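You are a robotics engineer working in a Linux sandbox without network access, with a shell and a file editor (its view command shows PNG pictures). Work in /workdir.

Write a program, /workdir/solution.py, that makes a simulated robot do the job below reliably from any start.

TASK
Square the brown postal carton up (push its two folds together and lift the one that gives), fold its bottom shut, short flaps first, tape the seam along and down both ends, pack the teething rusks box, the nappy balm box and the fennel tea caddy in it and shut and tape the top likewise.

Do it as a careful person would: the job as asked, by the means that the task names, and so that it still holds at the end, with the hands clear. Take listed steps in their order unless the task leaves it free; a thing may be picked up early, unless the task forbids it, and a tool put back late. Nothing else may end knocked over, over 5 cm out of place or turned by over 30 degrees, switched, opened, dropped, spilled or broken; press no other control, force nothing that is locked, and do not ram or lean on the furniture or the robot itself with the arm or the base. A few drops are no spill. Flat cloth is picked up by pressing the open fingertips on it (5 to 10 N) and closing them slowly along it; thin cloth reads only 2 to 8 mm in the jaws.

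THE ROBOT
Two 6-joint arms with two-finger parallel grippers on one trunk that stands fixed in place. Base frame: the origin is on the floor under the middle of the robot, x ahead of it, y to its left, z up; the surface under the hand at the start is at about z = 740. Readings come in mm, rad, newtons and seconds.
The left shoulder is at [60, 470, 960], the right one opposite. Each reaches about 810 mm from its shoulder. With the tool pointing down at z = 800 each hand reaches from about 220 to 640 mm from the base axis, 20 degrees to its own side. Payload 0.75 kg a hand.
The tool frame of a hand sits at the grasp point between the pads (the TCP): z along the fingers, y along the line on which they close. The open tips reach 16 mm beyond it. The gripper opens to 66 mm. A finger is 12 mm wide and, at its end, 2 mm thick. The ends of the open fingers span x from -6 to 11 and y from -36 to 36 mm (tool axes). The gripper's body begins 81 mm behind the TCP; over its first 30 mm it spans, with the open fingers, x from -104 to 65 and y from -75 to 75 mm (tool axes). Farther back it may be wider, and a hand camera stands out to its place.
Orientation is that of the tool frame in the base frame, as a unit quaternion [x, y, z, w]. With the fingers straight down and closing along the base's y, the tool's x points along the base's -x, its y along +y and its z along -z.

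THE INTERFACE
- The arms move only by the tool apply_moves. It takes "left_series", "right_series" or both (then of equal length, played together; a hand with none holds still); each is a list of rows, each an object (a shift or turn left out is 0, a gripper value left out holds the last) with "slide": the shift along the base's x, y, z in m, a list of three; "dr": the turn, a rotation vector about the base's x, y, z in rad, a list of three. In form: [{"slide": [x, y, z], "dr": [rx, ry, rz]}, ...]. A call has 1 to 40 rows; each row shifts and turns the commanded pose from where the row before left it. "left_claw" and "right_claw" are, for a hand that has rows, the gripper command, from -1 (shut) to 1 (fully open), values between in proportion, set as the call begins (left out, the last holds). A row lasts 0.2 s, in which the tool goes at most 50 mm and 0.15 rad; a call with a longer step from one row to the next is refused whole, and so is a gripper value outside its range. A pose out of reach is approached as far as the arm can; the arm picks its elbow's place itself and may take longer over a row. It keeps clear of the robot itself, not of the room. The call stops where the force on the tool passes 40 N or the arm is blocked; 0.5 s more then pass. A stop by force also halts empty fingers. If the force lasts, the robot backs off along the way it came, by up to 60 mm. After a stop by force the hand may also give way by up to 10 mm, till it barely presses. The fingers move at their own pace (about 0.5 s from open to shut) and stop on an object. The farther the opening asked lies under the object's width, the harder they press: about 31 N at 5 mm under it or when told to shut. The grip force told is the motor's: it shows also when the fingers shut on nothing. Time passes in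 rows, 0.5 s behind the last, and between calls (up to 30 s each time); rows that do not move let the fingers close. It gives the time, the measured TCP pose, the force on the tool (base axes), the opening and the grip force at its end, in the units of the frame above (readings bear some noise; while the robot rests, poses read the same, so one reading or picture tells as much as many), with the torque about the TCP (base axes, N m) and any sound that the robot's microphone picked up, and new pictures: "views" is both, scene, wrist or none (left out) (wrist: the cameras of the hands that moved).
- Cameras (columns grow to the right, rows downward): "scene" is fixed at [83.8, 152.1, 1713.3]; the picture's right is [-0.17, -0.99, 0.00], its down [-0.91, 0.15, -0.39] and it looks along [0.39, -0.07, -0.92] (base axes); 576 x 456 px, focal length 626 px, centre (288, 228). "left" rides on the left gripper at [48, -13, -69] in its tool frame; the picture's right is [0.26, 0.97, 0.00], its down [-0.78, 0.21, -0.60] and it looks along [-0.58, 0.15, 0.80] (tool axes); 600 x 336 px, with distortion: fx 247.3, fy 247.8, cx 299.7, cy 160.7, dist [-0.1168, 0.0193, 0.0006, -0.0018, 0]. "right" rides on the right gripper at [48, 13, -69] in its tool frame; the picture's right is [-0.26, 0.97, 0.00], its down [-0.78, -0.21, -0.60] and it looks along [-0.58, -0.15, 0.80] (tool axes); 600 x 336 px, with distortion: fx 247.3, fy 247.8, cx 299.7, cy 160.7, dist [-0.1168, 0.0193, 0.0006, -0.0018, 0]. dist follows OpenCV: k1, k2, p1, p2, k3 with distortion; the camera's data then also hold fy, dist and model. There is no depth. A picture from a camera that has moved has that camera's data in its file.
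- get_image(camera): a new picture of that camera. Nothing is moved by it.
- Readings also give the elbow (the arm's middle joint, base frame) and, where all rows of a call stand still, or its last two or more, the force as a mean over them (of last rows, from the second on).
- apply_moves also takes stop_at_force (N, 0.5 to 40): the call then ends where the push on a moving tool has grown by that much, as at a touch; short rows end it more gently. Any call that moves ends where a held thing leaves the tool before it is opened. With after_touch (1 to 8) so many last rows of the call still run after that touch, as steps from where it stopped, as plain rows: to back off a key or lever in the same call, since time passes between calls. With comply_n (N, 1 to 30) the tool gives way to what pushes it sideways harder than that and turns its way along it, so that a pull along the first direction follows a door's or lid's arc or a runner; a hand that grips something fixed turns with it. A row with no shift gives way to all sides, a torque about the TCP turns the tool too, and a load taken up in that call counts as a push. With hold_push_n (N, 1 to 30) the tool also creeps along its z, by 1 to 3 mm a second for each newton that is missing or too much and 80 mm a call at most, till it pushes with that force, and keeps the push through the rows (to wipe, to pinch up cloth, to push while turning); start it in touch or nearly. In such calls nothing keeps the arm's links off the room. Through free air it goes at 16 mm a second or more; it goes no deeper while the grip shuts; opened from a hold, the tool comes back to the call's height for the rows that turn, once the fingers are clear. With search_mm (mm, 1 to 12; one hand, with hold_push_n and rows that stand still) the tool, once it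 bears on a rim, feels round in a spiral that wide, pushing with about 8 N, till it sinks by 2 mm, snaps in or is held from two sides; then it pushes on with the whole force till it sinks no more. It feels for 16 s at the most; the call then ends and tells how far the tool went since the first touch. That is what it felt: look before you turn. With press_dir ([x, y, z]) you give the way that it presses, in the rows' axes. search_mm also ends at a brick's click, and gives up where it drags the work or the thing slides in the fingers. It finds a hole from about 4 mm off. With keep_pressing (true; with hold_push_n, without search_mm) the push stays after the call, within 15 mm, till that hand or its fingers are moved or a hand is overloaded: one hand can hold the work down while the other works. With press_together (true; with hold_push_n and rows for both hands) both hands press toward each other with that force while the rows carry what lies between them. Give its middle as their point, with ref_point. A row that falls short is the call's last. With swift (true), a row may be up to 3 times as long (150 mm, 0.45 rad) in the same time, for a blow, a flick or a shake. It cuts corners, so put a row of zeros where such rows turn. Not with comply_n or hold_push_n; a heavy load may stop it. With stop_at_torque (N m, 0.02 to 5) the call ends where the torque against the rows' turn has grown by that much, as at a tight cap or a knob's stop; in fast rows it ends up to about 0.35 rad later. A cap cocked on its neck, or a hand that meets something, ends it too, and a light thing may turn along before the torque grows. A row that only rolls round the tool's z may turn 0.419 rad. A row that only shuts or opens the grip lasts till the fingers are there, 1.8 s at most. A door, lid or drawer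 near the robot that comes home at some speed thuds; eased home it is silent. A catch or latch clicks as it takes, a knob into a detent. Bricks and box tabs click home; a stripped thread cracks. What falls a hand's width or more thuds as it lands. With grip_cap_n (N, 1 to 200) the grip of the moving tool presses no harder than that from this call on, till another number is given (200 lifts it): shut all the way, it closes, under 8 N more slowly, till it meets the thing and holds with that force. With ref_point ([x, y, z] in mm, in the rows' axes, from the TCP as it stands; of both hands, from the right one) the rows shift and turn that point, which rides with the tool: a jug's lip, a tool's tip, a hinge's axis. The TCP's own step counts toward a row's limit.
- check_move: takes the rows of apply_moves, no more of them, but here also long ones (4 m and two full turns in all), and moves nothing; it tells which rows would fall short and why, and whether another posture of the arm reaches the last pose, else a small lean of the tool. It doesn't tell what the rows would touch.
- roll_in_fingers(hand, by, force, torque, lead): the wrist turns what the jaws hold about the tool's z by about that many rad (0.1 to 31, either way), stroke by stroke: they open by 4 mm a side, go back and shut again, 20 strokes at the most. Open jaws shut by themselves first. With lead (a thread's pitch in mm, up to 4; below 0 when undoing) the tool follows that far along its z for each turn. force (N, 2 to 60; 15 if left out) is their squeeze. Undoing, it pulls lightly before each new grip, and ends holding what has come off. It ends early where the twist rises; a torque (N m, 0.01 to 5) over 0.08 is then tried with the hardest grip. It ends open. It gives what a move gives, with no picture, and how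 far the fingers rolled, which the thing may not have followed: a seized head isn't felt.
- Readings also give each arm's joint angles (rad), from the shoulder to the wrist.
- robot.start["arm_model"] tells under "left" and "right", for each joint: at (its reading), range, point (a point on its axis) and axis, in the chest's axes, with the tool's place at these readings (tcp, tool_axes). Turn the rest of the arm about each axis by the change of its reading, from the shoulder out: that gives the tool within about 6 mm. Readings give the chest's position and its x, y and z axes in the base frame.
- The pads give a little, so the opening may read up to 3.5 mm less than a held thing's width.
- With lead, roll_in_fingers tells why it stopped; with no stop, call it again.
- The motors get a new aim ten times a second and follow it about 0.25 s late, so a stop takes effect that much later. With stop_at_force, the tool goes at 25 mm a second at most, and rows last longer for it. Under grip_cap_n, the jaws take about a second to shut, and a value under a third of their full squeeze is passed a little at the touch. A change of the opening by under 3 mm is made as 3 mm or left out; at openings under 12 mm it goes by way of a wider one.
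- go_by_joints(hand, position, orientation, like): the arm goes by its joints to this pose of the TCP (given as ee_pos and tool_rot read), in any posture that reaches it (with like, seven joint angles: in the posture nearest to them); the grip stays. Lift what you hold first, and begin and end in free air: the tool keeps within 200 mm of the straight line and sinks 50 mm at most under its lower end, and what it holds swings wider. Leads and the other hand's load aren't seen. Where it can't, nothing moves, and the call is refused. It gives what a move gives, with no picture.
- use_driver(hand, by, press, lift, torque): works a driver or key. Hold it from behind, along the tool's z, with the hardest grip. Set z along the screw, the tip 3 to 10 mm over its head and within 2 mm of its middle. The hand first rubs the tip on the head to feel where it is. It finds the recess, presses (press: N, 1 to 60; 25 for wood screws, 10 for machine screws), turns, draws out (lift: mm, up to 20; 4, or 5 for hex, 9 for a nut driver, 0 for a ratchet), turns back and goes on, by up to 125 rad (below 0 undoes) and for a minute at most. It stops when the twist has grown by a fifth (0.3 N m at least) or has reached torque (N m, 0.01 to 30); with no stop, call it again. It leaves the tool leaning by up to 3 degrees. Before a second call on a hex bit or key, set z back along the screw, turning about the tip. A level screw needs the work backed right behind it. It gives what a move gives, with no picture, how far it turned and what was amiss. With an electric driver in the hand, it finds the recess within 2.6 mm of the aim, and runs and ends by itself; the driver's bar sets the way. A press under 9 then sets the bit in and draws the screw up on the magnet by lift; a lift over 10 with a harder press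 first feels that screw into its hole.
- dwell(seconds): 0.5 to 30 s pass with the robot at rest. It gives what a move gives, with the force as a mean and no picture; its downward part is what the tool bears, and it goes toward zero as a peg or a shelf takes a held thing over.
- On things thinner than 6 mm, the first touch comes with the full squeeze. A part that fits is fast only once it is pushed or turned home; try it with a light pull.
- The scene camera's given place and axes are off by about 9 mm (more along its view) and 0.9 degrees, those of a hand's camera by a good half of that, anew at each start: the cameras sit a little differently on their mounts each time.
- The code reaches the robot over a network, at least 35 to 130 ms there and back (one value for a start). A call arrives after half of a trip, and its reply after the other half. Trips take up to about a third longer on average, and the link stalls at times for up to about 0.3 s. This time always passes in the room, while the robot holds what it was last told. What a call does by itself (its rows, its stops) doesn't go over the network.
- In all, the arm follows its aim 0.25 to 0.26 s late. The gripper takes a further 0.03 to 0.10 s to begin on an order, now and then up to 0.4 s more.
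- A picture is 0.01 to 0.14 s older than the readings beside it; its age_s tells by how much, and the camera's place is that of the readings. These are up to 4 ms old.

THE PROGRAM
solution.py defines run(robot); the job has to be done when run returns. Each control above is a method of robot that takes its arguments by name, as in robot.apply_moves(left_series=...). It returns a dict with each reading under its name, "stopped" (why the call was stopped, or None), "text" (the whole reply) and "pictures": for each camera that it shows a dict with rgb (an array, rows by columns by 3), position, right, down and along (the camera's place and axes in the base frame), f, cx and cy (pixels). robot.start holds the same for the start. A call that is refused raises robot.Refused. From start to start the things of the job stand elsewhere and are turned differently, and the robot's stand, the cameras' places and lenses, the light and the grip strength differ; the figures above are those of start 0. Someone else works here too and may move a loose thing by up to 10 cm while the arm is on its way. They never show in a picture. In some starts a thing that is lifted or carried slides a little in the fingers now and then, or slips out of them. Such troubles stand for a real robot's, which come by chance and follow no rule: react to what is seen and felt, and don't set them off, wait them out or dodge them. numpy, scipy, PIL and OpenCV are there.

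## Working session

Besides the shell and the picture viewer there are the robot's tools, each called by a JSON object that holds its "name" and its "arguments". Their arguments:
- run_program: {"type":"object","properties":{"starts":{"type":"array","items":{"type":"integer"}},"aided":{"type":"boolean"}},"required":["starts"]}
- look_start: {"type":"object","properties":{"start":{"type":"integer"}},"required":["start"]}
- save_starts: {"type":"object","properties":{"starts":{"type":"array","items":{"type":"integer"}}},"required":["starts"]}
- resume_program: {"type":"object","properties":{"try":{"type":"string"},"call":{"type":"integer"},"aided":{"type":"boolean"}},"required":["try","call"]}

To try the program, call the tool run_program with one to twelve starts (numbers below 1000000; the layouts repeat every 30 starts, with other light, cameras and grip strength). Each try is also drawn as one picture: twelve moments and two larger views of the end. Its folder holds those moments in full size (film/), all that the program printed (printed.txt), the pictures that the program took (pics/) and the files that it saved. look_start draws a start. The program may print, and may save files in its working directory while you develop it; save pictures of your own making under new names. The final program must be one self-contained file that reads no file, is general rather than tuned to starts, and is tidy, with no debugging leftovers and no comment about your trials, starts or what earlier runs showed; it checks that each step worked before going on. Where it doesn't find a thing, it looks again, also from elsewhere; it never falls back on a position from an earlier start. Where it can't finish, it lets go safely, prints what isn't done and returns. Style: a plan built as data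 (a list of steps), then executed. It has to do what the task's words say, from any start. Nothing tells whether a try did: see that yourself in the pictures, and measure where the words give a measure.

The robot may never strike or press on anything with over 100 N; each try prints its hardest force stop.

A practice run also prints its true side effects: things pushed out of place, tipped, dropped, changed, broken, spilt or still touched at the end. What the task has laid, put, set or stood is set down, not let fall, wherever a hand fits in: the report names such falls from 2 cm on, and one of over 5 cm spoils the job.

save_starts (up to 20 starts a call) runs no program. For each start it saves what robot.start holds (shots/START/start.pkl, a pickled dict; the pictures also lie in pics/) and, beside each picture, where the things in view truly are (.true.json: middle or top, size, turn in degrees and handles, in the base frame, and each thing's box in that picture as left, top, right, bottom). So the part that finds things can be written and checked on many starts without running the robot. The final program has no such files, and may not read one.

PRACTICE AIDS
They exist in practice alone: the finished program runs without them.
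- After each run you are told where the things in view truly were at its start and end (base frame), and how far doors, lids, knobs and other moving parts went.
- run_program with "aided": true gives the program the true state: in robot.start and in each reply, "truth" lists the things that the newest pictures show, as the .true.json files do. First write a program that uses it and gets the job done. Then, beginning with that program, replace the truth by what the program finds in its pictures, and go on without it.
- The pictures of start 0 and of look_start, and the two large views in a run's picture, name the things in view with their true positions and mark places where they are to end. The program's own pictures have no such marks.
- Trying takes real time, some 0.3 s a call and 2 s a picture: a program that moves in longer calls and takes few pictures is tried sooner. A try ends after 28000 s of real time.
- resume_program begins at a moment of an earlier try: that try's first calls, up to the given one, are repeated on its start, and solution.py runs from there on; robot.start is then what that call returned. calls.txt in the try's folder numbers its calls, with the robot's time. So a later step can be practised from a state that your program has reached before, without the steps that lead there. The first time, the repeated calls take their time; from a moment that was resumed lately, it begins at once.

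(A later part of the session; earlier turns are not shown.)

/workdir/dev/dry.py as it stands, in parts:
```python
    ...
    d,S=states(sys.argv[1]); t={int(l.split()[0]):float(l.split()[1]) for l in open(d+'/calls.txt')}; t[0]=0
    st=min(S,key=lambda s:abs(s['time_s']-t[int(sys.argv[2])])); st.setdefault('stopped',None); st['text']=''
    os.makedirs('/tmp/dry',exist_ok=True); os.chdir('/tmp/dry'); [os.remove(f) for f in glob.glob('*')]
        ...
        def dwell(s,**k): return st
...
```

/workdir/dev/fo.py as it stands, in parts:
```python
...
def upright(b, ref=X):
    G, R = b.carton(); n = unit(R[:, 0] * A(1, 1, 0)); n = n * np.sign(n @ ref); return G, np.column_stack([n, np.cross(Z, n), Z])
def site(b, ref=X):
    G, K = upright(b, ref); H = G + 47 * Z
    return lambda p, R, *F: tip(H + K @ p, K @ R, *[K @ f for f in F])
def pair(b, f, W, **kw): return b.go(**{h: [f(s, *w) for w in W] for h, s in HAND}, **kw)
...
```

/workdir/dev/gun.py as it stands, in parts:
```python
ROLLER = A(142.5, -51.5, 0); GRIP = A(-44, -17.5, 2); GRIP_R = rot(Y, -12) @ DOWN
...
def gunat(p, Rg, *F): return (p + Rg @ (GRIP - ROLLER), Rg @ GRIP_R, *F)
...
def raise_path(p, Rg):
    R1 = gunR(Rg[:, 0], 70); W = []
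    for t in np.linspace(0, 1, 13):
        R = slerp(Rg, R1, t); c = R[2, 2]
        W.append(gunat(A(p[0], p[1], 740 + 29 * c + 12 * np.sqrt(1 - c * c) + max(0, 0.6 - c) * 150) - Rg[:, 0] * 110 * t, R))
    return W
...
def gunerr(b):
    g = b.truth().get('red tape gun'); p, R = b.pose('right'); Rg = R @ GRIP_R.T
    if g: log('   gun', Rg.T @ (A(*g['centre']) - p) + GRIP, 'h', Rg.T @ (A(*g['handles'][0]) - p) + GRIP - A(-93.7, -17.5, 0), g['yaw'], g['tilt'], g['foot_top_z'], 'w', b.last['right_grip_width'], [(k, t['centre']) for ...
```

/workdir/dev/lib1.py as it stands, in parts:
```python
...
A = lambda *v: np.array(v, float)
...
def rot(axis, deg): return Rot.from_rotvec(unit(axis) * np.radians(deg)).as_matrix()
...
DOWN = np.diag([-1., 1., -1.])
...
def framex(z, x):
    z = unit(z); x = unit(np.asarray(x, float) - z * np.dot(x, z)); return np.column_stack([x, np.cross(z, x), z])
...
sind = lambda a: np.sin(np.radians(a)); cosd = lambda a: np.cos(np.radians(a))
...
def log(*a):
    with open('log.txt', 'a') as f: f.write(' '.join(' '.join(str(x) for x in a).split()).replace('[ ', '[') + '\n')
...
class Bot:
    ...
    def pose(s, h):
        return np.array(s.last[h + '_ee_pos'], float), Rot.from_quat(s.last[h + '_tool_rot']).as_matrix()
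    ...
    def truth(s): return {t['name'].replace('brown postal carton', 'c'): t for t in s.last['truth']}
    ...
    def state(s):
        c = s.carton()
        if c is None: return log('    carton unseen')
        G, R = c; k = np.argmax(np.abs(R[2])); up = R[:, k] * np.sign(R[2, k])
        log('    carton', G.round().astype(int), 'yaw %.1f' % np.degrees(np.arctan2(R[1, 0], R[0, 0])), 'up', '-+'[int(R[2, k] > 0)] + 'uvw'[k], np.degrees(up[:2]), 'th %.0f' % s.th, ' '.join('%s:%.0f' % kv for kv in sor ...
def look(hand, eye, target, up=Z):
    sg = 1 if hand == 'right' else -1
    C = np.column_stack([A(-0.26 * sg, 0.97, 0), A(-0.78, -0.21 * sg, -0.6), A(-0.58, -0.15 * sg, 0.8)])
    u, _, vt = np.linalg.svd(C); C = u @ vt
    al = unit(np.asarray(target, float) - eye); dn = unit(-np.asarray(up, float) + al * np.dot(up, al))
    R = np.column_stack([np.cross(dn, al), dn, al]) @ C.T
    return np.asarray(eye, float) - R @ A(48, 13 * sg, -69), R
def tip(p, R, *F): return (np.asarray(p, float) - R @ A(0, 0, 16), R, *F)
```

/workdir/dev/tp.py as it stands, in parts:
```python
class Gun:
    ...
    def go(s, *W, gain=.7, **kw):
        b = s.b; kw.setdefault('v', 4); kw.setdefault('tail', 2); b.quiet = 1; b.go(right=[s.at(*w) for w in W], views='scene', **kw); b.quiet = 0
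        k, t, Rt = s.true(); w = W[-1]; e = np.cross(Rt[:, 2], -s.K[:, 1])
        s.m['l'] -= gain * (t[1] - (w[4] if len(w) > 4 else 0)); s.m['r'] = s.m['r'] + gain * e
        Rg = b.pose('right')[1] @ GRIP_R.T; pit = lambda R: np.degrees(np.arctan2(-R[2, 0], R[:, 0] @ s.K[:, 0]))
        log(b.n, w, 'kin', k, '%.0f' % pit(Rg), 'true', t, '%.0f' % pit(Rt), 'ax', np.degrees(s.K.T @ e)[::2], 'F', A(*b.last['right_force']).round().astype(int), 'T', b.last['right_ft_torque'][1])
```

```bash
cd /workdir; cat >> dev/tp.py <<'E'
def hold2(b, n=25, l=10, F=18):
    at = site(b); R = rot(X, -40) @ framex(-Z, -Y)
    b.go(left=[at(A(n, 150, 120), R), at(A(n, l + 20, 45), R)], left_claw=1, free='l', tail=1)
    b.go(left=at(A(n, l, 9), R, -F * Z), v=5, tail=2, views='scene'); b.state()
def unhold(b, n=-70):
    at = site(b); R = rot(Z, -25) @ rot(Y, -38) @ DOWN
    b.go(left=at(A(n, 0, 9), R), v=5)
    b.go(left=[at(A(n - 15, 5, 40), R), at(A(n - 30, 150, 110), R)], v=20, free='l', views='scene'); b.state()
E
cat > dev/m.py <<'E'
def run(robot):
    b = Bot(robot); g = Gun(b); b.more = 1
    g.go((144, 10, 75, (-9, 0)), gain=.3, v=2)
    g.go((144, 20, 75, (-8, 0)), gain=.3, v=2)
    g.go((115, 12, 70, (0, -10)), gain=.3, v=4)
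    for n in (95, 70, 45): g.go((n, 12, 60, (-3, -10)), gain=.5)
    unhold(b)
    for n in (20, -10, -40): g.go((n, 12, 55, (-3, -10)), gain=.5)
    b.state(); hold2(b)
    for n, p in ((-65, 48), (-90, 40), (-110, 30)): g.go((n, 12, p, (-3, -9)), gain=.5)
    b.state()
E
dev/R 051 83 v
```

```text
3 (115, 12, 70, (0, -10)) kin [115. -7.3 12. ] 70 true [134.4 9.6 -21.5] 75 ax [-1. 0.8] F [9 3 -9] T -0.85
>> bot b"\x80\x04\x95#\x06\x00\x00\x00\x00\x00\x00}\x94(\x8c\x03cmd\x94}\x94(\x8c\x04left\x94\x8c\x16numpy._core.multiarray\x94\x8c\x0c_reconstruct\x94\x93\x94\x8c\x05numpy\x94\x8c\x07ndarray\x94\x93\
>> heard rip
4 (95, 12, 60, (-3, -10)) kin [95. -10.2 12. ] 60 true [134.4 9.4 -21.5] 75 ax [-1. 0.6] F [9 3 -9] T -0.85
>> bot b"\x80\x04\x95#\x06\x00\x00\x00\x00\x00\x00}\x94(\x8c\x03cmd\x94}\x94(\x8c\x04left\x94\x8c\x16numpy._core.multiarray\x94\x8c\x0c_reconstruct\x94\x93\x94\x8c\x05numpy\x94\x8c\x07ndarray\x94\x93\
>> heard rip
5 (70, 12, 60, (-3, -10)) kin [70. -14.8 12. ] 60 true [134.4 9.1 -21.5] 75 ax [-0.9 0.3] F [9 3 -9] T -0.85
>> bot b"\x80\x04\x95#\x06\x00\x00\x00\x00\x00\x00}\x94(\x8c\x03cmd\x94}\x94(\x8c\x04left\x94\x8c\x16numpy._core.multiarray\x94\x8c\x0c_reconstruct\x94\x93\x94\x8c\x05numpy\x94\x8c\x07ndarray\x94\x93\
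>> heard rip
6 (45, 12, 60, (-3, -10)) kin [45. -19.4 12. ] 60 true [134.4 8.9 -21.5] 75 ax [-0.8 0.2] F [9 3 -9] T -0.85
>> bot b"\x80\x04\x95#\x06\x00\x00\x00\x00\x00\x00}\x94(\x8c\x03cmd\x94}\x94(\x8c\x04left\x94\x8c\x16numpy._core.multiarray\x94\x8c\x0c_reconstruct\x94\x93\x94\x8c\x05numpy\x94\x8c\x07ndarray\x94\x93\
>> heard rip
7 l [326 -60 945] w 65.7 q [73 34 70 -36 56 67]
>> bot b"\x80\x04\x95#\x06\x00\x00\x00\x00\x00\x00}\x94(\x8c\x03cmd\x94}\x94(\x8c\x04left\x94\x8c\x16numpy._core.multiarray\x94\x8c\x0c_reconstruct\x94\x93\x94\x8c\x05numpy\x94\x8c\x07ndarray\x94\x93\
>> heard rip
8 l [284 87 1046] w 65.7 q [72 0 100 -35 59 65]
>> bot b"\x80\x04\x95#\x06\x00\x00\x00\x00\x00\x00}\x94(\x8c\x03cmd\x94}\x94(\x8c\x04left\x94\x8c\x16numpy._core.multiarray\x94\x8c\x0c_reconstruct\x94\x93\x94\x8c\x05numpy\x94\x8c\x07ndarray\x94\x93\
>> heard rip
9 (20, 12, 55, (-3, -10)) kin [20. -23.9 12. ] 55 true [134.4 8.8 -21.5] 75 ax [-0.8 0.1] F [9 3 -9] T -0.85
>> bot b"\x80\x04\x95#\x06\x00\x00\x00\x00\x00\x00}\x94(\x8c\x03cmd\x94}\x94(\x8c\x04left\x94\x8c\x16numpy._core.multiarray\x94\x8c\x0c_reconstruct\x94\x93\x94\x8c\x05numpy\x94\x8c\x07ndarray\x94\x93\
>> heard rip
10 (-10, 12, 55, (-3, -10)) kin [-10. -28.3 12. ] 55 true [134.4 8.8 -21.5] 75 ax [-0.8 0.1] F [9 3 -9] T -0.85
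>> bot b"\x80\x04\x95#\x06\x00\x00\x00\x00\x00\x00}\x94(\x8c\x03cmd\x94}\x94(\x8c\x04left\x94\x8c\x16numpy._core.multiarray\x94\x8c\x0c_reconstruct\x94\x93\x94\x8c\x05numpy\x94\x8c\x07ndarray\x94\x93\
>> heard rip
11 (-40, 12, 55, (-3, -10)) kin [-40. -32.7 12. ] 55 true [134.4 8.8 -21.5] 75 ax [-0.8 0. ] F [9 3 -9] T -0.85
>> bot b"\x80\x04\x95#\x06\x00\x00\x00\x00\x00\x00}\x94(\x8c\x03cmd\x94}\x94(\x8c\x04left\x94\x8c\x16numpy._core.multiarray\x94\x8c\x0c_reconstruct\x94\x93\x94\x8c\x05numpy\x94\x8c\x07ndarray\x94\x93\
>> heard rip
12 l [427 -15 981] w 65.7 q [45 32 68 32 52 126]
>> bot b"\x80\x04\x95#\x06\x00\x00\x00\x00\x00\x00}\x94(\x8c\x03cmd\x94}\x94(\x8c\x04left\x94\x8c\x16numpy._core.multiarray\x94\x8c\x0c_reconstruct\x94\x93\x94\x8c\x05numpy\x94\x8c\x07ndarray\x94\x93\
>> heard rip
13 l [428 -35 945] w 65.7 q [47 37 66 32 49 126]
>> bot b"\x80\x04\x95#\x06\x00\x00\x00\x00\x00\x00}\x94(\x8c\x03cmd\x94}\x94(\x8c\x04left\x94\x8c\x16numpy._core.multiarray\x94\x8c\x0c_reconstruct\x94\x93\x94\x8c\x05numpy\x94\x8c\x07ndarray\x94\x93\
>> heard rip
14 (-65, 12, 48, (-3, -9)) kin [-65. -37. 12.] 48 true [134.4 8.7 -21.5] 75 ax [-0.8 0. ] F [9 3 -9] T -0.85
>> bot b"\x80\x04\x95#\x06\x00\x00\x00\x00\x00\x00}\x94(\x8c\x03cmd\x94}\x94(\x8c\x04left\x94\x8c\x16numpy._core.multiarray\x94\x8c\x0c_reconstruct\x94\x93\x94\x8c\x05numpy\x94\x8c\x07ndarray\x94\x93\
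>> heard rip
15 (-90, 12, 40, (-3, -9)) kin [-90. -41.4 12. ] 40 true [134.4 8.7 -21.5] 75 ax [-0.8 0. ] F [9 3 -9] T -0.85
>> bot b"\x80\x04\x95#\x06\x00\x00\x00\x00\x00\x00}\x94(\x8c\x03cmd\x94}\x94(\x8c\x04left\x94\x8c\x16numpy._core.multiarray\x94\x8c\x0c_reconstruct\x94\x93\x94\x8c\x05numpy\x94\x8c\x07ndarray\x94\x93\
>> heard rip
16 (-110, 12, 30, (-3, -9)) kin [-110. -45.8 12. ] 30 true [134.4 8.7 -21.5] 75 ax [-0.8 0. ] F [9 3 -9] T -0.85
```

```bash
cd /workdir; sed -i "s/st.setdefault('stopped',None); st\['text'\]=''/st.setdefault('stopped',None); st['text']=''; st.pop('bot',None); st.pop('heard',None)/" dev/dry.py; dev/R 051 84; tail -8 runs/051_start5/calls.txt | cut -c1-100
```

```text
82 286.3 s apply_moves
83 288.5 s apply_moves
84 290.3 s apply_moves
85 294.4 s apply_moves
86 298.0 s apply_moves
87 301.0 s apply_moves
88 303.4 s apply_moves
89 305.6 s apply_moves
```

{"name": "resume_program", "arguments": {"try": "051_start5", "call": 84, "aided": true}}

```text
start 5: the program ran to its end; ended at 339 s after 16 calls; force stops 0; side effects: parcel front bottom is still touched; parcel gun is still touched; picture: runs/052_start5/film.png
truly, at the start (base frame, mm): brown postal carton middle [446.0, 0.0, 742.0], turned -89.0 degrees; teething rusks box middle [556.0, 310.0, 779.0], turned -95.0 degrees; brown postal carton inside top [401.0, -1.0, 828.0], turned -89.0 degrees; nappy balm box middle [382.0, 325.0, 761.0], turned -91.0 degrees; fennel tea caddy middle [469.0, 317.0, 780.0], turned -95.0 degrees; brown postal carton front bottom flap middle [352.0, -2.0, 742.0], turned to 0.0 degrees (shut 90.0, open 0.0); brown postal carton left bottom flap middle [355.0, 33.0, 749.0], turned to 0.0 degrees (shut 90.0, open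 0.0); brown postal carton back bottom flap middle [356.0, -172.0, 752.0], turned to 0.0 degrees (shut 90.0, open 0.0); brown postal carton left wall middle [445.0, 35.0, 749.0], turned to 2.0 degrees (shut 90.0, open 0.0); brown postal carton back wall middle [450.0, -170.0, 752.0], turned to 178.0 degrees (shut 90.0, open 0.0); brown postal carton left top flap middle [535.0, 38.0, 749.0], turned to 0.0 degrees (shut 90.0, open 0.0); brown postal carton front top flap middle [540.0, 3.0, 742.0], turned to 0.0 degrees (shut 90.0, open 0.0); brown postal carton back top flap middle [544.0, -167.0, 752.0], turned to 0.0 degrees (shut 90.0, open 0.0); cream goods tray middle [471.0, 317.0, 747.0], turned -95.0 degrees
truly, at the end (base frame, mm): brown postal carton middle [398.0, 21.0, 876.0], turned -175.0 degrees; teething rusks box middle [556.0, 310.0, 779.0], turned -95.0 degrees; brown postal carton inside top [405.0, -65.0, 920.0], turned -175.0 degrees; nappy balm box middle [382.0, 325.0, 761.0], turned -91.0 degrees; fennel tea caddy middle [469.0, 317.0, 780.0], turned -95.0 degrees; brown postal carton front bottom flap middle [401.0, -22.0, 926.0], turned to 91.0 degrees (shut 90.0, open 0.0); red tape gun middle [210.0, -72.0, 1045.0], turned 1.0 degrees; brown postal carton left bottom flap middle [485.0, -59.0, 912.0], turned to 104.3 degrees (shut 90.0, open 0.0); brown postal carton back bottom flap middle [410.0, -109.0, 926.0], turned to 91.0 degrees (shut 90.0, open 0.0); brown postal carton right bottom flap middle [326.0, -71.0, 912.0], turned to 103.8 degrees (shut 90.0, open 0.0); brown postal carton left wall middle [527.0, -56.0, 876.0], turned to 90.4 degrees (shut 90.0, open 0.0); brown postal carton back wall middle [413.0, -152.0, 876.0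], turned to 89.6 degrees (shut 90.0, open 0.0); brown postal carton right wall middle [284.0, -75.0, 876.0], turned to 90.4 degrees (shut 90.0, open 0.0); brown postal carton front top flap middle [398.0, 26.0, 782.0], turned to -7.0 degrees (shut 90.0, open 0.0); brown postal carton back top flap middle [413.0, -146.0, 782.0], turned to 8.3 degrees (shut 90.0, open 0.0); brown postal carton right top flap middle [284.0, -75.0, 786.0], turned to 0.0 degrees (shut 90.0, open 0.0)
truly, parts that move: brown postal carton front bottom flap turns from 90 (shut) to 0 (open) degrees: 0 at the start, -14.4 to 91 on the way, 91 at the end; brown postal carton left bottom flap turns from 90 (shut) to 0 (open) degrees: 0 at the start, 0 to 106.8 on the way, 104.3 at the end; brown postal carton back bottom flap turns from 90 (shut) to 0 (open) degrees: 0 at the start, -20.4 to 91.1 on the way, 91 at the end; brown postal carton left wall turns from 90 (shut) to 0 (open) degrees: 2 at the start, 2 to 92.1 on the way, 90.4 at the end; brown postal carton back wall turns from 90 (shut) to 0 (open) degrees: 178 at the start, 87.9 to 178 on the way, 89.6 at the end; brown postal carton left top flap turns from 90 (shut) to 0 (open) degrees: 0 at the start, 0 to 0 on the way, -0 at the end; brown postal carton front top flap turns from 90 (shut) to 0 (open) degrees: 0 at the start, -7 to 1.6 on the way, -7 at the end; brown postal carton back top flap turns from 90 (shut) to 0 (open) degrees: 0 at the start, -0.4 to 8.3 on the way, 8.3 at the end
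```

```bash
cd /workdir; dev/L
```

```text
>> heard rip
1 (144, 10, 75, (-9, 0)) kin [86.8 21.2 8.7] 84 true [75.8 12.9 12. ] 89 ax [-0.5 -1. ] F [1 0 -9] T 0.11
2 (144, 20, 75, (-8, 0)) kin [91.8 17.2 13.1] 84 true [79.9 8.1 15.6] 88 ax [-0.1 -0.5] F [8 4 -7] T 0.25
>> heard rip
3 (115, 12, 70, (0, -10)) kin [104.4 -14.4 10.2] 71 true [90.3 -14.2 10.1] 77 ax [1.1 3.3] F [6 4 13] T 0.34
4 (95, 12, 60, (-3, -10)) kin [86.9 -9.4 7.9] 60 true [90. -15.5 9.9] 61 ax [2.3 1.5] F [6 1 11] T -0.64
5 (70, 12, 60, (-3, -10)) kin [66.6 -6.5 1.1] 59 true [82.3 -14.9 9.4] 57 ax [2.6 1.3] F [8 4 8] T -0.8
6 (45, 12, 60, (-3, -10)) kin [42.9 -1.7 -1.2] 60 true [63.5 -16. 9.3] 55 ax [3.5 0.7] F [9 3 7] T -0.86
7 l [325 -60 952] e [-0.7 -1.2 7.1] 0.9 F [-3 8 -2] w 65.9 q [73 34 70 -36 56 68]
8 l [285 87 1042] e [1.2 -1.2 -3.7] 0.2 F [2 -10 0] w 65.9 q [72 1 101 -35 58 65]
carton [405 -55 876] yaw -175.3 up -v [0. 0.] th 90 bb:91 fb:91 lb:107 rb:102
9 (20, 12, 55, (-3, -10)) kin [16.2 6.4 -3.5] 55 true [39.6 -11.1 9.2] 50 ax [2.6 1.2] F [7 3 6] T -0.88
>> heard snap, rip
10 (-10, 12, 55, (-3, -10)) kin [-14.6 13.1 -3.9] 55 true [9.2 -3.1 9.6] 50 ax [1. 0.7] F [7 4 5] T -0.87
>> heard rip
11 (-40, 12, 55, (-3, -10)) kin [-43. 14.8 -3.6] 55 true [-18.9 -3. 9.6] 50 ax [0.8 0.1] F [6 5 5] T -0.88
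carton [404 -52 876] yaw -175.5 up -v [0.1 0. ] th 90 bb:91 fb:91 lb:105 rb:102
12 l [426 -10 983] e [0.2 0.3 2.7] 0.5 F [-9 8 -2] w 65.9 q [45 31 69 33 52 125]
13 l [427 -21 945] e [-1.1 9.4 0.6] 1.9 F [-12 14 30] w 65.9 q [46 35 68 31 50 126]
carton [406 -64 876] yaw -175.5 up -v [-0. 0.] th 90 bb:91 bt:7 fb:91 ft:-6 lb:105 rb:102
>> heard rip, rip
14 (-65, 12, 48, (-3, -9)) kin [-73. 16.7 -6.7] 49 true [-49.5 -2.2 8. ] 44 ax [0.1 1.4] F [5 5 4] T -0.69
>> heard rip
15 (-90, 12, 40, (-3, -9)) kin [-96.9 15.5 -8.8] 42 true [-72.3 -6.3 8.6] 36 ax [0.3 2.4] F [4 4 1] T -0.69
>> heard rip
16 (-110, 12, 30, (-3, -9)) kin [-115.3 18.2 -12.8] 32 true [-89.4 -2.3 8.1] 26 ax [-0.1 2. ] F [4 2 5] T -1.0
carton [406 -66 876] yaw -175.5 up -v [-0.1 -0.1] th 90 bb:91 bt:8 fb:91 ft:-7 lb:104 rb:104
```

```bash
cd /workdir; ls runs/052_start5/pics | grep png | tr '\n' ' '; cat dev/S; cat dev/sheet.py
```

```text
114_scene.png 115_scene.png 116_scene.png 117_scene.png 118_scene.png 119_scene.png 120_scene.png 122_scene.png 123_scene.png 124_scene.png 125_scene.png 127_scene.png 128_scene.png 129_scene.png 130_scene.png #!/bin/bash
# sheet of the last N pictures of a camera in the latest run: S cam N cols scale [crop]
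cd /workdir; P=$(ls -d runs/* | tail -1)/pics; python3 dev/sheet.py a ${3:-4} ${4:-0.9} $(ls $P/*$1.png | tail -$2 | sed "s/\$/${5:+@$5}/")
import sys,cv2,numpy as np
# usage: sheet.py out cols scale files...
out,cols,sc=sys.argv[1],int(sys.argv[2]),float(sys.argv[3])
ims=[]
for f in sys.argv[4:]:
    crop=None
    if '@' in f: f,c=f.split('@'); crop=[int(v) for v in c.split(',')]
    im=cv2.imread(f)
    if crop: im=im[crop[1]:crop[3],crop[0]:crop[2]]
    im=cv2.resize(im,None,fx=sc,fy=sc,interpolation=cv2.INTER_CUBIC if sc>1 else cv2.INTER_AREA)
    cv2.putText(im,f.split('/')[-1][:-4],(3,12),0,0.45,(0,255,255),1); ims.append(im)
H=max(i.shape[0] for i in ims);W=max(i.shape[1] for i in ims)
rows=(len(ims)+cols-1)//cols
S=np.zeros((H*rows,W*cols,3),np.uint8)
for k,i in enumerate(ims): S[k//cols*H:k//cols*H+i.shape[0],k%cols*W:k%cols*W+i.shape[1]]=i
cv2.imwrite('/workdir/pics/'+out+'.png',S)
```

View /workdir/runs/052_start5/film.png

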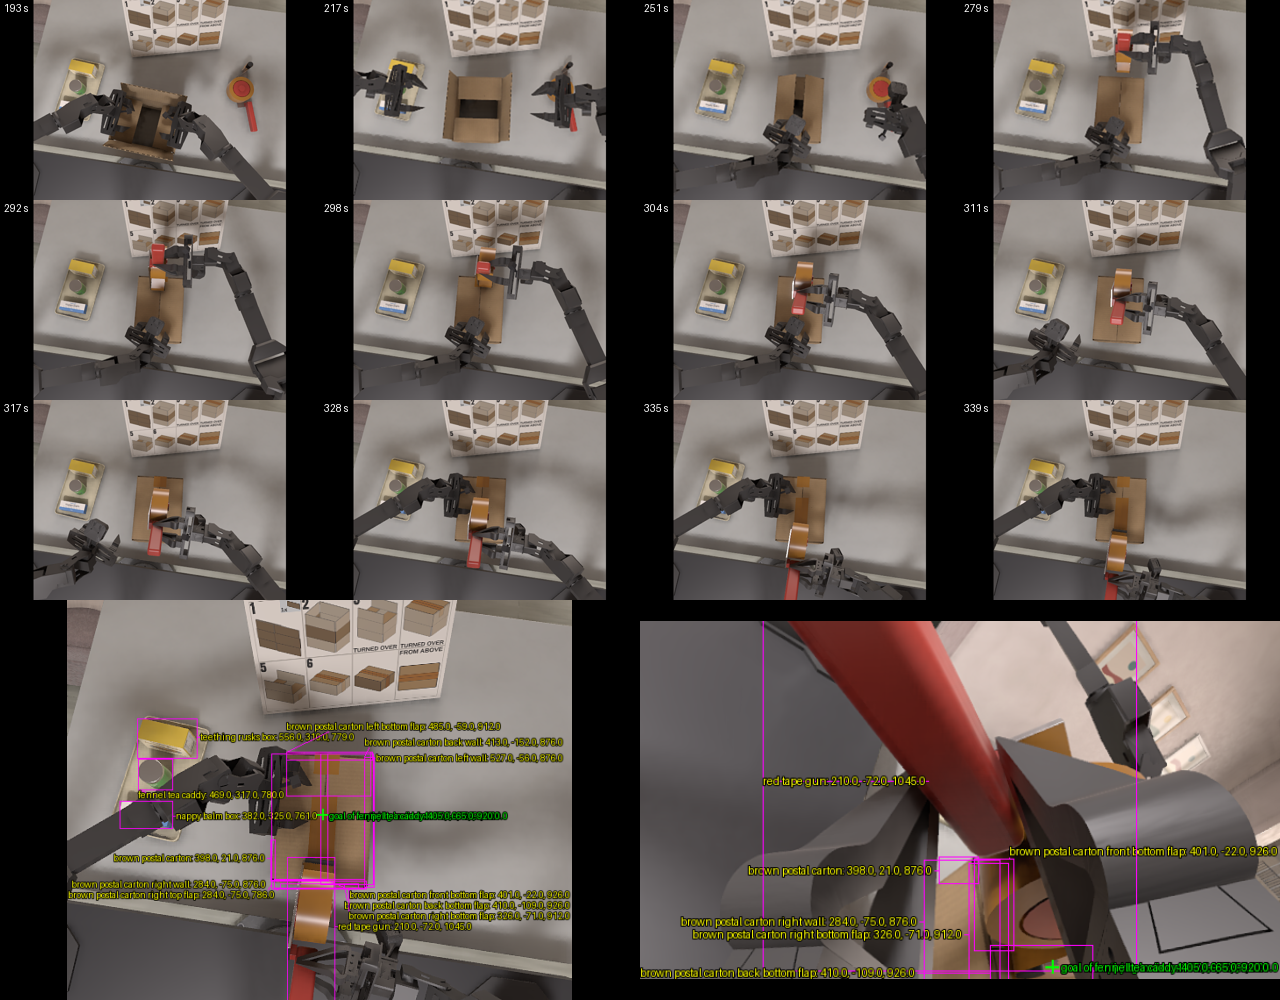

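```bash
cd /workdir; P=runs/052_start5/pics; python3 dev/sheet.py a 4 2.2 $(for k in 119 122 123 124 125 128 129 130; do echo $P/${k}_scene.png@215,150,365,350; done)
```

```text
(no output)
```

View /workdir/pics/a.png

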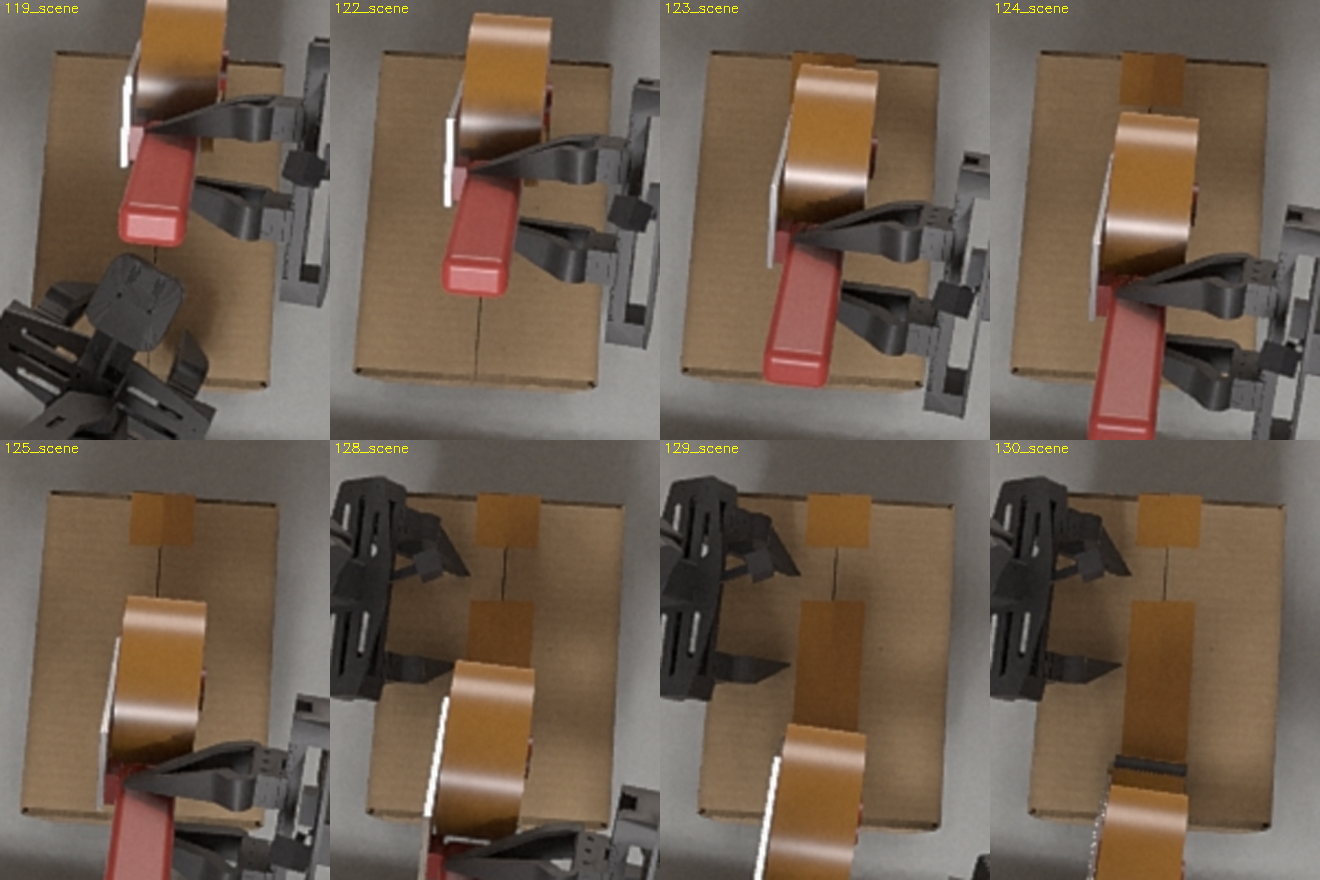

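```bash
cd /workdir
cat > dev/m.py <<'E'
def run(robot):
    b = Bot(robot); g = Gun(b); b.more = 1
    g.go((-125, 12, 30, (-2, -6)), gain=.3)
    g.go((-140, 12, 30, (-2, -5)), gain=.3)
    g.go((-155, 12, 30, (0, -4)), gain=.3)
    g.go((-150, -12, 25), gain=.7)
    g.go((-125, -12, 25, (5, 0)), gain=.3)
    for z in (-30, -50, -65): g.go((-125, z, 25, (5, -1)), gain=.3)
    b.state()
    g.go((-140, -65, 25), gain=0)
    for n in (-155, -170, -185): g.go((n, -60, 25), gain=0)
    g.go((-185, 40, 40), (-100, 60, 60, (0, 0), -200), gain=0, v=20)
    b.go(left=(None, None)); p, R = b.pose('left'); b.go(left=[(p + 30 * Z, R), (p + A(0, 200, 100), R)], v=15, views='scene'); b.state()
    b.r.dwell(seconds=10); b.go(left=look('left', A(180, 60, 1000), A(280, -65, 900)), views='both'); b.state()
E
dev/R 052 100 v | grep -v carton | cut -c1-150
```

```text
1 (-125, 12, 30, (-2, -6)) kin [-125. 29.2 12. ] 30 true [-89.6 5.8 8.6] 26 ax [0. 1.6] F [4 2 5] T -1.0
2 (-140, 12, 30, (-2, -5)) kin [-140. 27.4 12. ] 30 true [-89.6 6. 8.6] 26 ax [0.1 1.5] F [4 2 5] T -1.0
3 (-155, 12, 30, (0, -4)) kin [-155. 25.6 12. ] 30 true [-89.6 6.1 8.6] 26 ax [0.2 1.3] F [4 2 5] T -1.0
4 (-150, -12, 25) kin [-150. 23.8 -12. ] 25 true [-89.6 6.2 8.6] 26 ax [0.3 1.2] F [4 2 5] T -1.0
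5 (-125, -12, 25, (5, 0)) kin [-125. 19.5 -12. ] 25 true [-89.6 6.4 8.6] 26 ax [0.4 0.9] F [4 2 5] T -1.0
6 (-125, -30, 25, (5, -1)) kin [-125. 17.5 -30. ] 25 true [-89.6 6.5 8.5] 26 ax [0.5 0.8] F [4 2 5] T -1.0
7 (-125, -50, 25, (5, -1)) kin [-125. 15.6 -50. ] 25 true [-89.6 6.6 8.5] 26 ax [0.5 0.7] F [4 2 5] T -1.0
8 (-125, -65, 25, (5, -1)) kin [-125. 13.6 -65. ] 25 true [-89.6 6.6 8.5] 26 ax [0.6 0.7] F [4 2 5] T -1.0
9 (-140, -65, 25) kin [-140. 11.6 -65. ] 25 true [-89.6 6.7 8.5] 26 ax [0.6 0.6] F [4 2 5] T -1.0
10 (-155, -60, 25) kin [-155. 11.6 -60. ] 25 true [-89.6 6.7 8.5] 26 ax [0.6 0.6] F [4 2 5] T -1.0
11 (-170, -60, 25) kin [-170. 11.6 -60. ] 25 true [-89.6 6.7 8.5] 26 ax [0.6 0.6] F [4 2 5] T -1.0
!! joints right [77.3 -109.6 975.7] [83.9 3.2 160.2 174.7 75.4 -62.9] [85.2 3.1 160.3 176.1 75.4 -63.3]
12 (-185, -60, 25) kin [-185. 11.6 -60. ] 25 true [-89.6 6.7 8.5] 26 ax [0.6 0.6] F [4 2 5] T -1.0
!! joints right [74. -110. 992.8] [87.8 3. 160.5 178.8 75.5 -64.1] [86.1 -3.2 160. 176.7 68.5 -61.3]
13 (-100, 60, 60, (0, 0), -200) kin [-100. -188.4 60. ] 60 true [-89.6 6.7 8.5] 26 ax [0.6 0.6] F [4 2 5] T -1.0
14 l [428 -30 945] w 65.9 q [46 36 67 33 49 125]
15 l [428 170 1045] w 65.9 q [26 8 92 38 63 108]
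!! joints left [326.5 86.3 1000.3] [42.9 -2.7 124.1 89.8 21.7 66.1] [49.2 -1.9 129.2 131.6 19.2 27.7]
16 l [225 3 956] w 65.9 q [82 25 129 213 72 -29]
```

```bash
cd /workdir; python3 - <<'E'
s=open('dev/m.py').read()
s=s.replace("""    g.go((-140, -65, 25), gain=0)
    for n in (-155, -170, -185): g.go((n, -60, 25), gain=0)
    g.go((-185, 40, 40), (-100, 60, 60, (0, 0), -200), gain=0, v=20)""","""    g.go((-135, -65, 30), gain=0)
    for n, p in ((-150, 38), (-165, 46), (-180, 55)): g.go((n, -60, p), gain=0)
    g.go((-180, 40, 60), (-100, 60, 70, (0, 0), -200), gain=0, v=20)""").replace("look('left', A(180, 60, 1000), A(280, -65, 900))","look('left', A(190, 40, 1080), A(290, -65, 880))")
open('dev/m.py','w').write(s)
E
dev/R 052 100 
```

```text
!! joints left [292.6 58.4 1022.8] [54.9 -5.5 121.1 34.5 8.8 130.4] [62.6 -4.6 123.3 94.1 -4.9 75.3]
```

{"name": "resume_program", "arguments": {"try": "052_start5", "call": 100, "aided": true}}

```text
start 5: the program ran to its end; ended at 387 s after 17 calls; force stops 0; side effects: parcel gun is still touched; picture: runs/053_start5/film.png
truly, at the start (base frame, mm): brown postal carton middle [446.0, 0.0, 742.0], turned -89.0 degrees; teething rusks box middle [556.0, 310.0, 779.0], turned -95.0 degrees; brown postal carton inside top [401.0, -1.0, 828.0], turned -89.0 degrees; nappy balm box middle [382.0, 325.0, 761.0], turned -91.0 degrees; fennel tea caddy middle [469.0, 317.0, 780.0], turned -95.0 degrees; brown postal carton front bottom flap middle [352.0, -2.0, 742.0], turned to 0.0 degrees (shut 90.0, open 0.0); brown postal carton left bottom flap middle [355.0, 33.0, 749.0], turned to 0.0 degrees (shut 90.0, open 0.0); brown postal carton back bottom flap middle [356.0, -172.0, 752.0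], turned to 0.0 degrees (shut 90.0, open 0.0); brown postal carton left wall middle [445.0, 35.0, 749.0], turned to 2.0 degrees (shut 90.0, open 0.0); brown postal carton back wall middle [450.0, -170.0, 752.0], turned to 178.0 degrees (shut 90.0, open 0.0); brown postal carton left top flap middle [535.0, 38.0, 749.0], turned to 0.0 degrees (shut 90.0, open 0.0); brown postal carton front top flap middle [540.0, 3.0, 742.0], turned to 0.0 degrees (shut 90.0, open 0.0); brown postal carton back top flap middle [544.0, -167.0, 752.0], turned to 0.0 degrees (shut 90.0, open 0.0); cream goods tray middle [471.0, 317.0, 747.0], turned -95.0 degrees
truly, at the end (base frame, mm): brown postal carton middle [399.0, 20.0, 876.0], turned -175.0 degrees; teething rusks box middle [556.0, 310.0, 779.0], turned -95.0 degrees; brown postal carton inside top [406.0, -67.0, 921.0], turned -175.0 degrees; nappy balm box middle [382.0, 325.0, 761.0], turned -91.0 degrees; fennel tea caddy middle [469.0, 317.0, 780.0], turned -95.0 degrees; red tape gun middle [324.0, -258.0, 1135.0], turned 6.0 degrees; brown postal carton front bottom flap middle [403.0, -23.0, 926.0], turned to 91.0 degrees (shut 90.0, open 0.0); brown postal carton right bottom flap middle [327.0, -73.0, 912.0], turned to 105.0 degrees (shut 90.0, open 0.0); brown postal carton right wall middle [286.0, -77.0, 876.0], turned to 90.3 degrees (shut 90.0, open 0.0); brown postal carton back bottom flap middle [411.0, -110.0, 927.0], turned to 90.7 degrees (shut 90.0, open 0.0); brown postal carton left bottom flap middle [486.0, -60.0, 914.0], turned to 102.1 degrees (shut 90.0, open 0.0); brown postal carton front top flap middle [399.0, 20.0, 783.0], turned to -0.7 degrees (shut 90.0, open 0.0); brown postal carton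 right top flap middle [286.0, -77.0, 787.0], turned to 0.0 degrees (shut 90.0, open 0.0); brown postal carton back wall middle [415.0, -153.0, 876.0], turned to 89.7 degrees (shut 90.0, open 0.0); brown postal carton left wall middle [528.0, -57.0, 876.0], turned to 90.3 degrees (shut 90.0, open 0.0); cream goods tray middle [471.0, 317.0, 747.0], turned -95.0 degrees
truly, parts that move: brown postal carton front bottom flap turns from 90 (shut) to 0 (open) degrees: 0 at the start, 0 to 91.1 on the way, 91 at the end; brown postal carton left bottom flap turns from 90 (shut) to 0 (open) degrees: 0 at the start, 0 to 106.8 on the way, 102.1 at the end; brown postal carton back bottom flap turns from 90 (shut) to 0 (open) degrees: 0 at the start, 0 to 91.1 on the way, 90.7 at the end; brown postal carton left wall turns from 90 (shut) to 0 (open) degrees: 2 at the start, 2 to 90.5 on the way, 90.3 at the end; brown postal carton back wall turns from 90 (shut) to 0 (open) degrees: 178 at the start, 89.5 to 178 on the way, 89.7 at the end; brown postal carton left top flap turns from 90 (shut) to 0 (open) degrees: 0 at the start, 0 to 0 on the way, 0 at the end; brown postal carton front top flap turns from 90 (shut) to 0 (open) degrees: 0 at the start, -0.7 to 0 on the way, -0.7 at the end; brown postal carton back top flap turns from 90 (shut) to 0 (open) degrees: 0 at the start, 0 to 0 on the way, 0 at the end
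```

```bash
cd /workdir; dev/L
```

```text
>> heard rip
1 (-125, 12, 30, (-2, -6)) kin [-134.7 20.2 -11.2] 33 true [-106.5 -0.3 11.3] 26 ax [-2. 2.3] F [2 8 -6] T -0.2
2 (-140, 12, 30, (-2, -5)) kin [-154.5 19.1 -18.6] 35 true [-157.5 -2.1 -29.1] 42 ax [-0.1 1.5] F [4 8 -9] T 0.18
3 (-155, 12, 30, (0, -4)) kin [-162. 18.4 -13.5] 34 true [-163.4 -3.9 -24.4] 41 ax [-0.7 2.8] F [3 9 -9] T 0.22
4 (-150, -12, 25) kin [-151.3 28. -18.6] 26 true [-148. 5.2 -30.4] 33 ax [-3.1 1.7] F [1 0 3] T 0.25
>> heard rip
5 (-125, -12, 25, (5, 0)) kin [-125.3 22.6 -19.8] 27 true [-137. -1.8 -44.9] 39 ax [-0.5 1.1] F [-6 0 -10] T 0.84
6 (-125, -30, 25, (5, -1)) kin [-124.7 21.6 -43.2] 29 true [-136.2 -3.1 -66.7] 40 ax [-0.4 1.6] F [-4 0 3] T 0.83
7 (-125, -50, 25, (5, -1)) kin [-125.3 21.2 -65.1] 29 true [-137.6 -2.3 -90.1] 41 ax [-0.4 1. ] F [-4 1 3] T 0.88
8 (-125, -65, 25, (5, -1)) kin [-125.5 21.6 -78.9] 29 true [-137.4 -2.2 -103.4] 41 ax [-0.4 1. ] F [-4 1 3] T 0.93
carton [405 -66 876] yaw -175.4 up -v [0. -0.] th 90 bb:91 fb:91 lb:102 rb:105
9 (-135, -65, 30) kin [-134.4 26.1 -70.5] 31 true [-147.1 0.4 -93.5] 43 ax [0.8 -1.2] F [1 0 -14] T 0.3
10 (-150, -60, 38) kin [-151.5 26.7 -65.8] 39 true [-169.1 1.2 -85.2] 51 ax [1.6 -2.8] F [1 1 -14] T 0.32
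11 (-165, -60, 46) kin [-164.5 24.6 -64.9] 47 true [-187.4 0.5 -79.5] 59 ax [2.3 -3.6] F [1 1 -13] T 0.26
12 (-180, -60, 55) kin [-180.4 27.2 -65.1] 56 true [-206.3 2.1 -74.4] 67 ax [2.6 -5.2] F [0 1 -12] T 0.26
>> heard snap
13 (-100, 60, 70, (0, 0), -200) kin [-97.8 -171. 57.6] 71 true [-120.8 -191.5 56.1] 79 ax [1.4 -6.1] F [-7 1 -7] T 0.06
14 l [429 -30 953] e [1.2 0. 8.4] 0.7 F [-4 4 0] w 65.9 q [46 36 67 33 49 124]
15 l [432 170 1049] e [2.8 0.5 -3.6] 0.4 F [11 -6 1] w 65.9 q [25 9 90 39 65 107]
carton [407 -67 876] yaw -175.2 up -v [0. 0.] th 90 bb:91 fb:91 lb:102 rb:105
!! joints left [293. 58.4 1025.6] [54.7 -5.7 120.8 34.5 9.2 130.2] [62.5 -4.8 123.1 97.3 -4.8 71.8]
16 l [305 70 1023] e [80.3 67. 11.3] 18.3 F [4 -3 2] w 65.9 q [58 -5 123 16 4 151]
carton [407 -67 876] yaw -175.2 up -v [0.1 -0. ] th 90 bb:91 fb:91 lb:102 rb:105
```

```bash
cd /workdir; P=runs/053_start5/pics; ls $P | tail -8; python3 dev/sheet.py a 3 0.75 $(ls $P/*.png | tail -3); cp pics/a.png pics/b.png;  python3 dev/sheet.py a 1 2.5 $(ls $P/*scene.png | tail -2 | head -1)@200,140,380,370
```

```text
147_scene.json
147_scene.png
149_scene.json
149_scene.png
151_left.json
151_left.png
151_scene.json
151_scene.png
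```

View /workdir/pics/b.png

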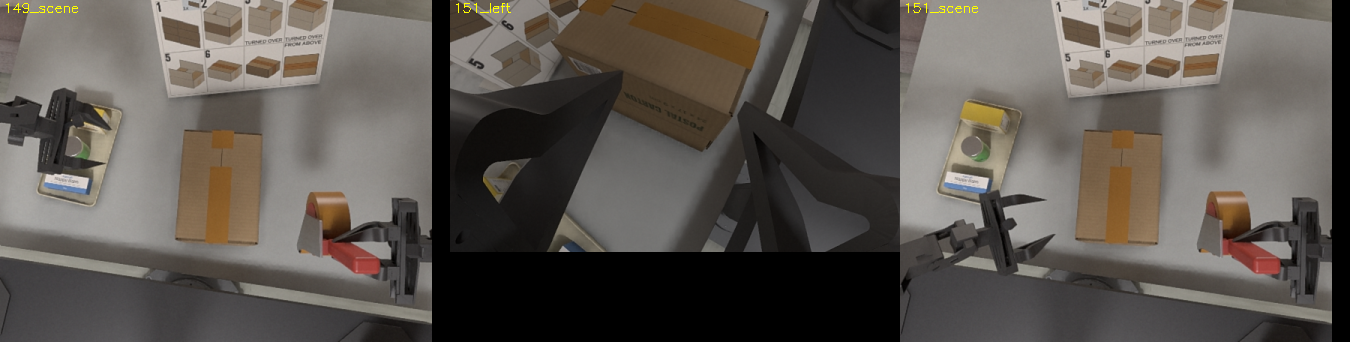

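View /workdir/pics/a.png

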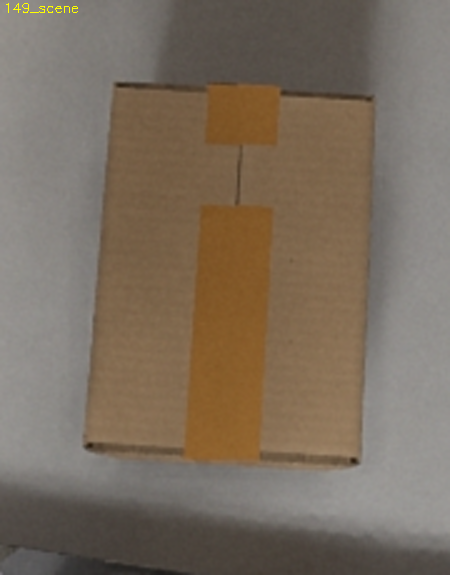

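```bash
cd /workdir
cat > dev/fl.py <<'E'
def put_gun(b, g):
    Rg = rot(Z, g['yaw']); p = A(*g['centre']) + Rg @ ROLLER; W = raise_path(p, Rg)[::-1]
    b.go(right=[(W[0][0] + 60 * Z, W[0][1]), W[0]], v=20)
    b.carry['right'] = 2 * Z
    b.go(right=W[1:], v=10, w=.06, tail=2); gunerr(b); b.carry['right'] = 0 * Z; b.pt['right'] = 0 * Z
    b.go(right=gunat(p, Rg), right_claw=.6, tail=3); gunerr(b)
    b.go(right=gunat(p + 130 * Z, Rg), v=20, free='r', tail=1, views='scene'); log(b.truth().get('red tape gun'))
def clampat(s, C, K, phi, half, F=0):
    t = 35 * cosd(phi); M = K @ rot(Y, -phi)
    return tip(C + K @ A(0, s * (half + 6 * abs(sind(t))), 0), M @ rot(X, -s * (90 - t)) @ framex(-Z, -s * Y), -s * F * K[:, 1])
def flip(b, E=A(372, 55, 0), psi=0):
    G, K = upright(b); C = G - 14 * Z; y0 = np.degrees(np.arctan2(K[1, 0], K[0, 0])); K1 = rot(Z, psi); E = A(*E[:2], 806.25)
    pair(b, clampat, [(C + 170 * Z, K, 0, 150), (C + 20 * Z, K, 0, 125), (C, K, 0, 110)], left_claw=.9, right_claw=.9, free='lr', tail=1)
    pair(b, clampat, [(C, K, 0, 88.5), (C, K, 0, 88.5, 9)], v=5, fr=1.5, tail=1, views='scene'); b.state()
    M = A(385, 0, 925); P = lambda t: (A(*C[:2], 925) * (1 - t) + A(*E[:2], 925) * t, rot(Z, y0 + (psi - y0) * t), 180 * t, 88.5, 9)
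    pair(b, clampat, [P(0)], v=10, tail=1, views='scene'); b.state()
    for t0 in (0, .5): pair(b, clampat, [P(t) for t in t0 + np.linspace(0, .5, 10)[1:]], v=10, w=.09, tail=1, views='scene'); b.state()
    pair(b, clampat, [(E + 20 * Z, K1, 180, 88.5, 9)], v=12, tail=1, views='scene'); b.state()
    pair(b, clampat, [(E - 3 * Z, K1, 180, 88.5, 9)], v=4, tail=1); b.state()
    pair(b, clampat, [(E, K1, 180, 88.5, 0), (E + 5 * Z, K1, 180, 110)], v=5, fr=1.5)
    pair(b, clampat, [(E + 60 * Z, K1, 180, 140), (E + 200 * Z, K1, 180, 170)], free='lr', views='scene'); b.state()
E
echo "lib1.py sq.py gun.py st.py fo.py tp.py fl.py m.py" > dev/FILES
cat > dev/m.py <<'E'
def run(robot):
    b = Bot(robot); b.more = 1
    put_gun(b, dict(centre=(534, -415, 769), yaw=15))
    b.go(right=(A(400, -280, 1050), DOWN), views='scene')
    flip(b)
E
dev/R 053 115 v | grep -v "^gun" | cut -c1-150
```

```text
1 r [548 -467 1029] w 22.4 q [-20 48 52 72 117 53]
2 r [496 -443 771] w 22.4 q [2 29 110 5 30 -17]
3 r [496 -443 771] w 22.4 q [2 29 110 5 30 -17]
4 r [496 -443 901] w 22.4 q [2 14 104 3 51 -15]
{'name': 'red tape gun', 'centre': [323.0, -258.0, 1135.0], 'size': [307.0, 125.0, 58.0], 'yaw': 5.0, 'tilt': 89, 'foot_top_z': [971.0, 1298.0], 'hand
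5 r [400 -280 1050] w 22.4 q [29 6 85 0 89 29]
6 l [396 59 871] w 65.9 q [38 28 107 88 37 60]
6 r [418 -193 871] w 22.4 q [17 26 111 72 57 52]
7 l [398 38 871] w 65.9 q [40 30 103 87 36 63]
7 r [416 -171 871] w 22.4 q [20 26 110 73 56 54]
8 l [398 38 934] w 65.9 q [40 23 101 74 37 79]
8 r [416 -171 934] w 22.4 q [20 18 108 67 59 65]
9 l [385 99 925] w 65.9 q [28 32 118 117 75 -63]
9 r [394 -110 925] w 22.4 q [25 34 114 109 78 -59]
10 l [372 160 934] w 65.9 q [25 11 119 74 50 -117]
10 r [372 -50 934] w 22.4 q [39 20 105 75 41 -105]
11 l [372 160 835] w 65.9 q [25 26 122 89 48 -139]
11 r [372 -50 835] w 22.4 q [39 33 108 93 39 -129]
12 l [372 160 812] w 65.9 q [25 30 122 92 48 -144]
12 r [372 -50 812] w 22.4 q [39 36 107 97 40 -134]
13 l [372 182 820] w 65.9 q [22 28 124 89 50 -144]
13 r [372 -72 820] w 22.4 q [37 33 111 95 41 -135]
14 l [372 242 1015] w 65.9 q [12 -2 118 61 66 -106]
14 r [372 -132 1015] w 22.4 q [29 5 110 63 53 -96]
```

```bash
cd /workdir; sed -i 's/t = 35 \* cosd(phi)/t = 40 * cosd(phi)/; s/C = G - 14 \* Z/C = G - 30 * Z/; s/806.25/822.25/' dev/fl.py; sed -i 's/b.more = 1/b.more = 0/' dev/m.py; dev/R 053 115
```

```text
(no output)
```

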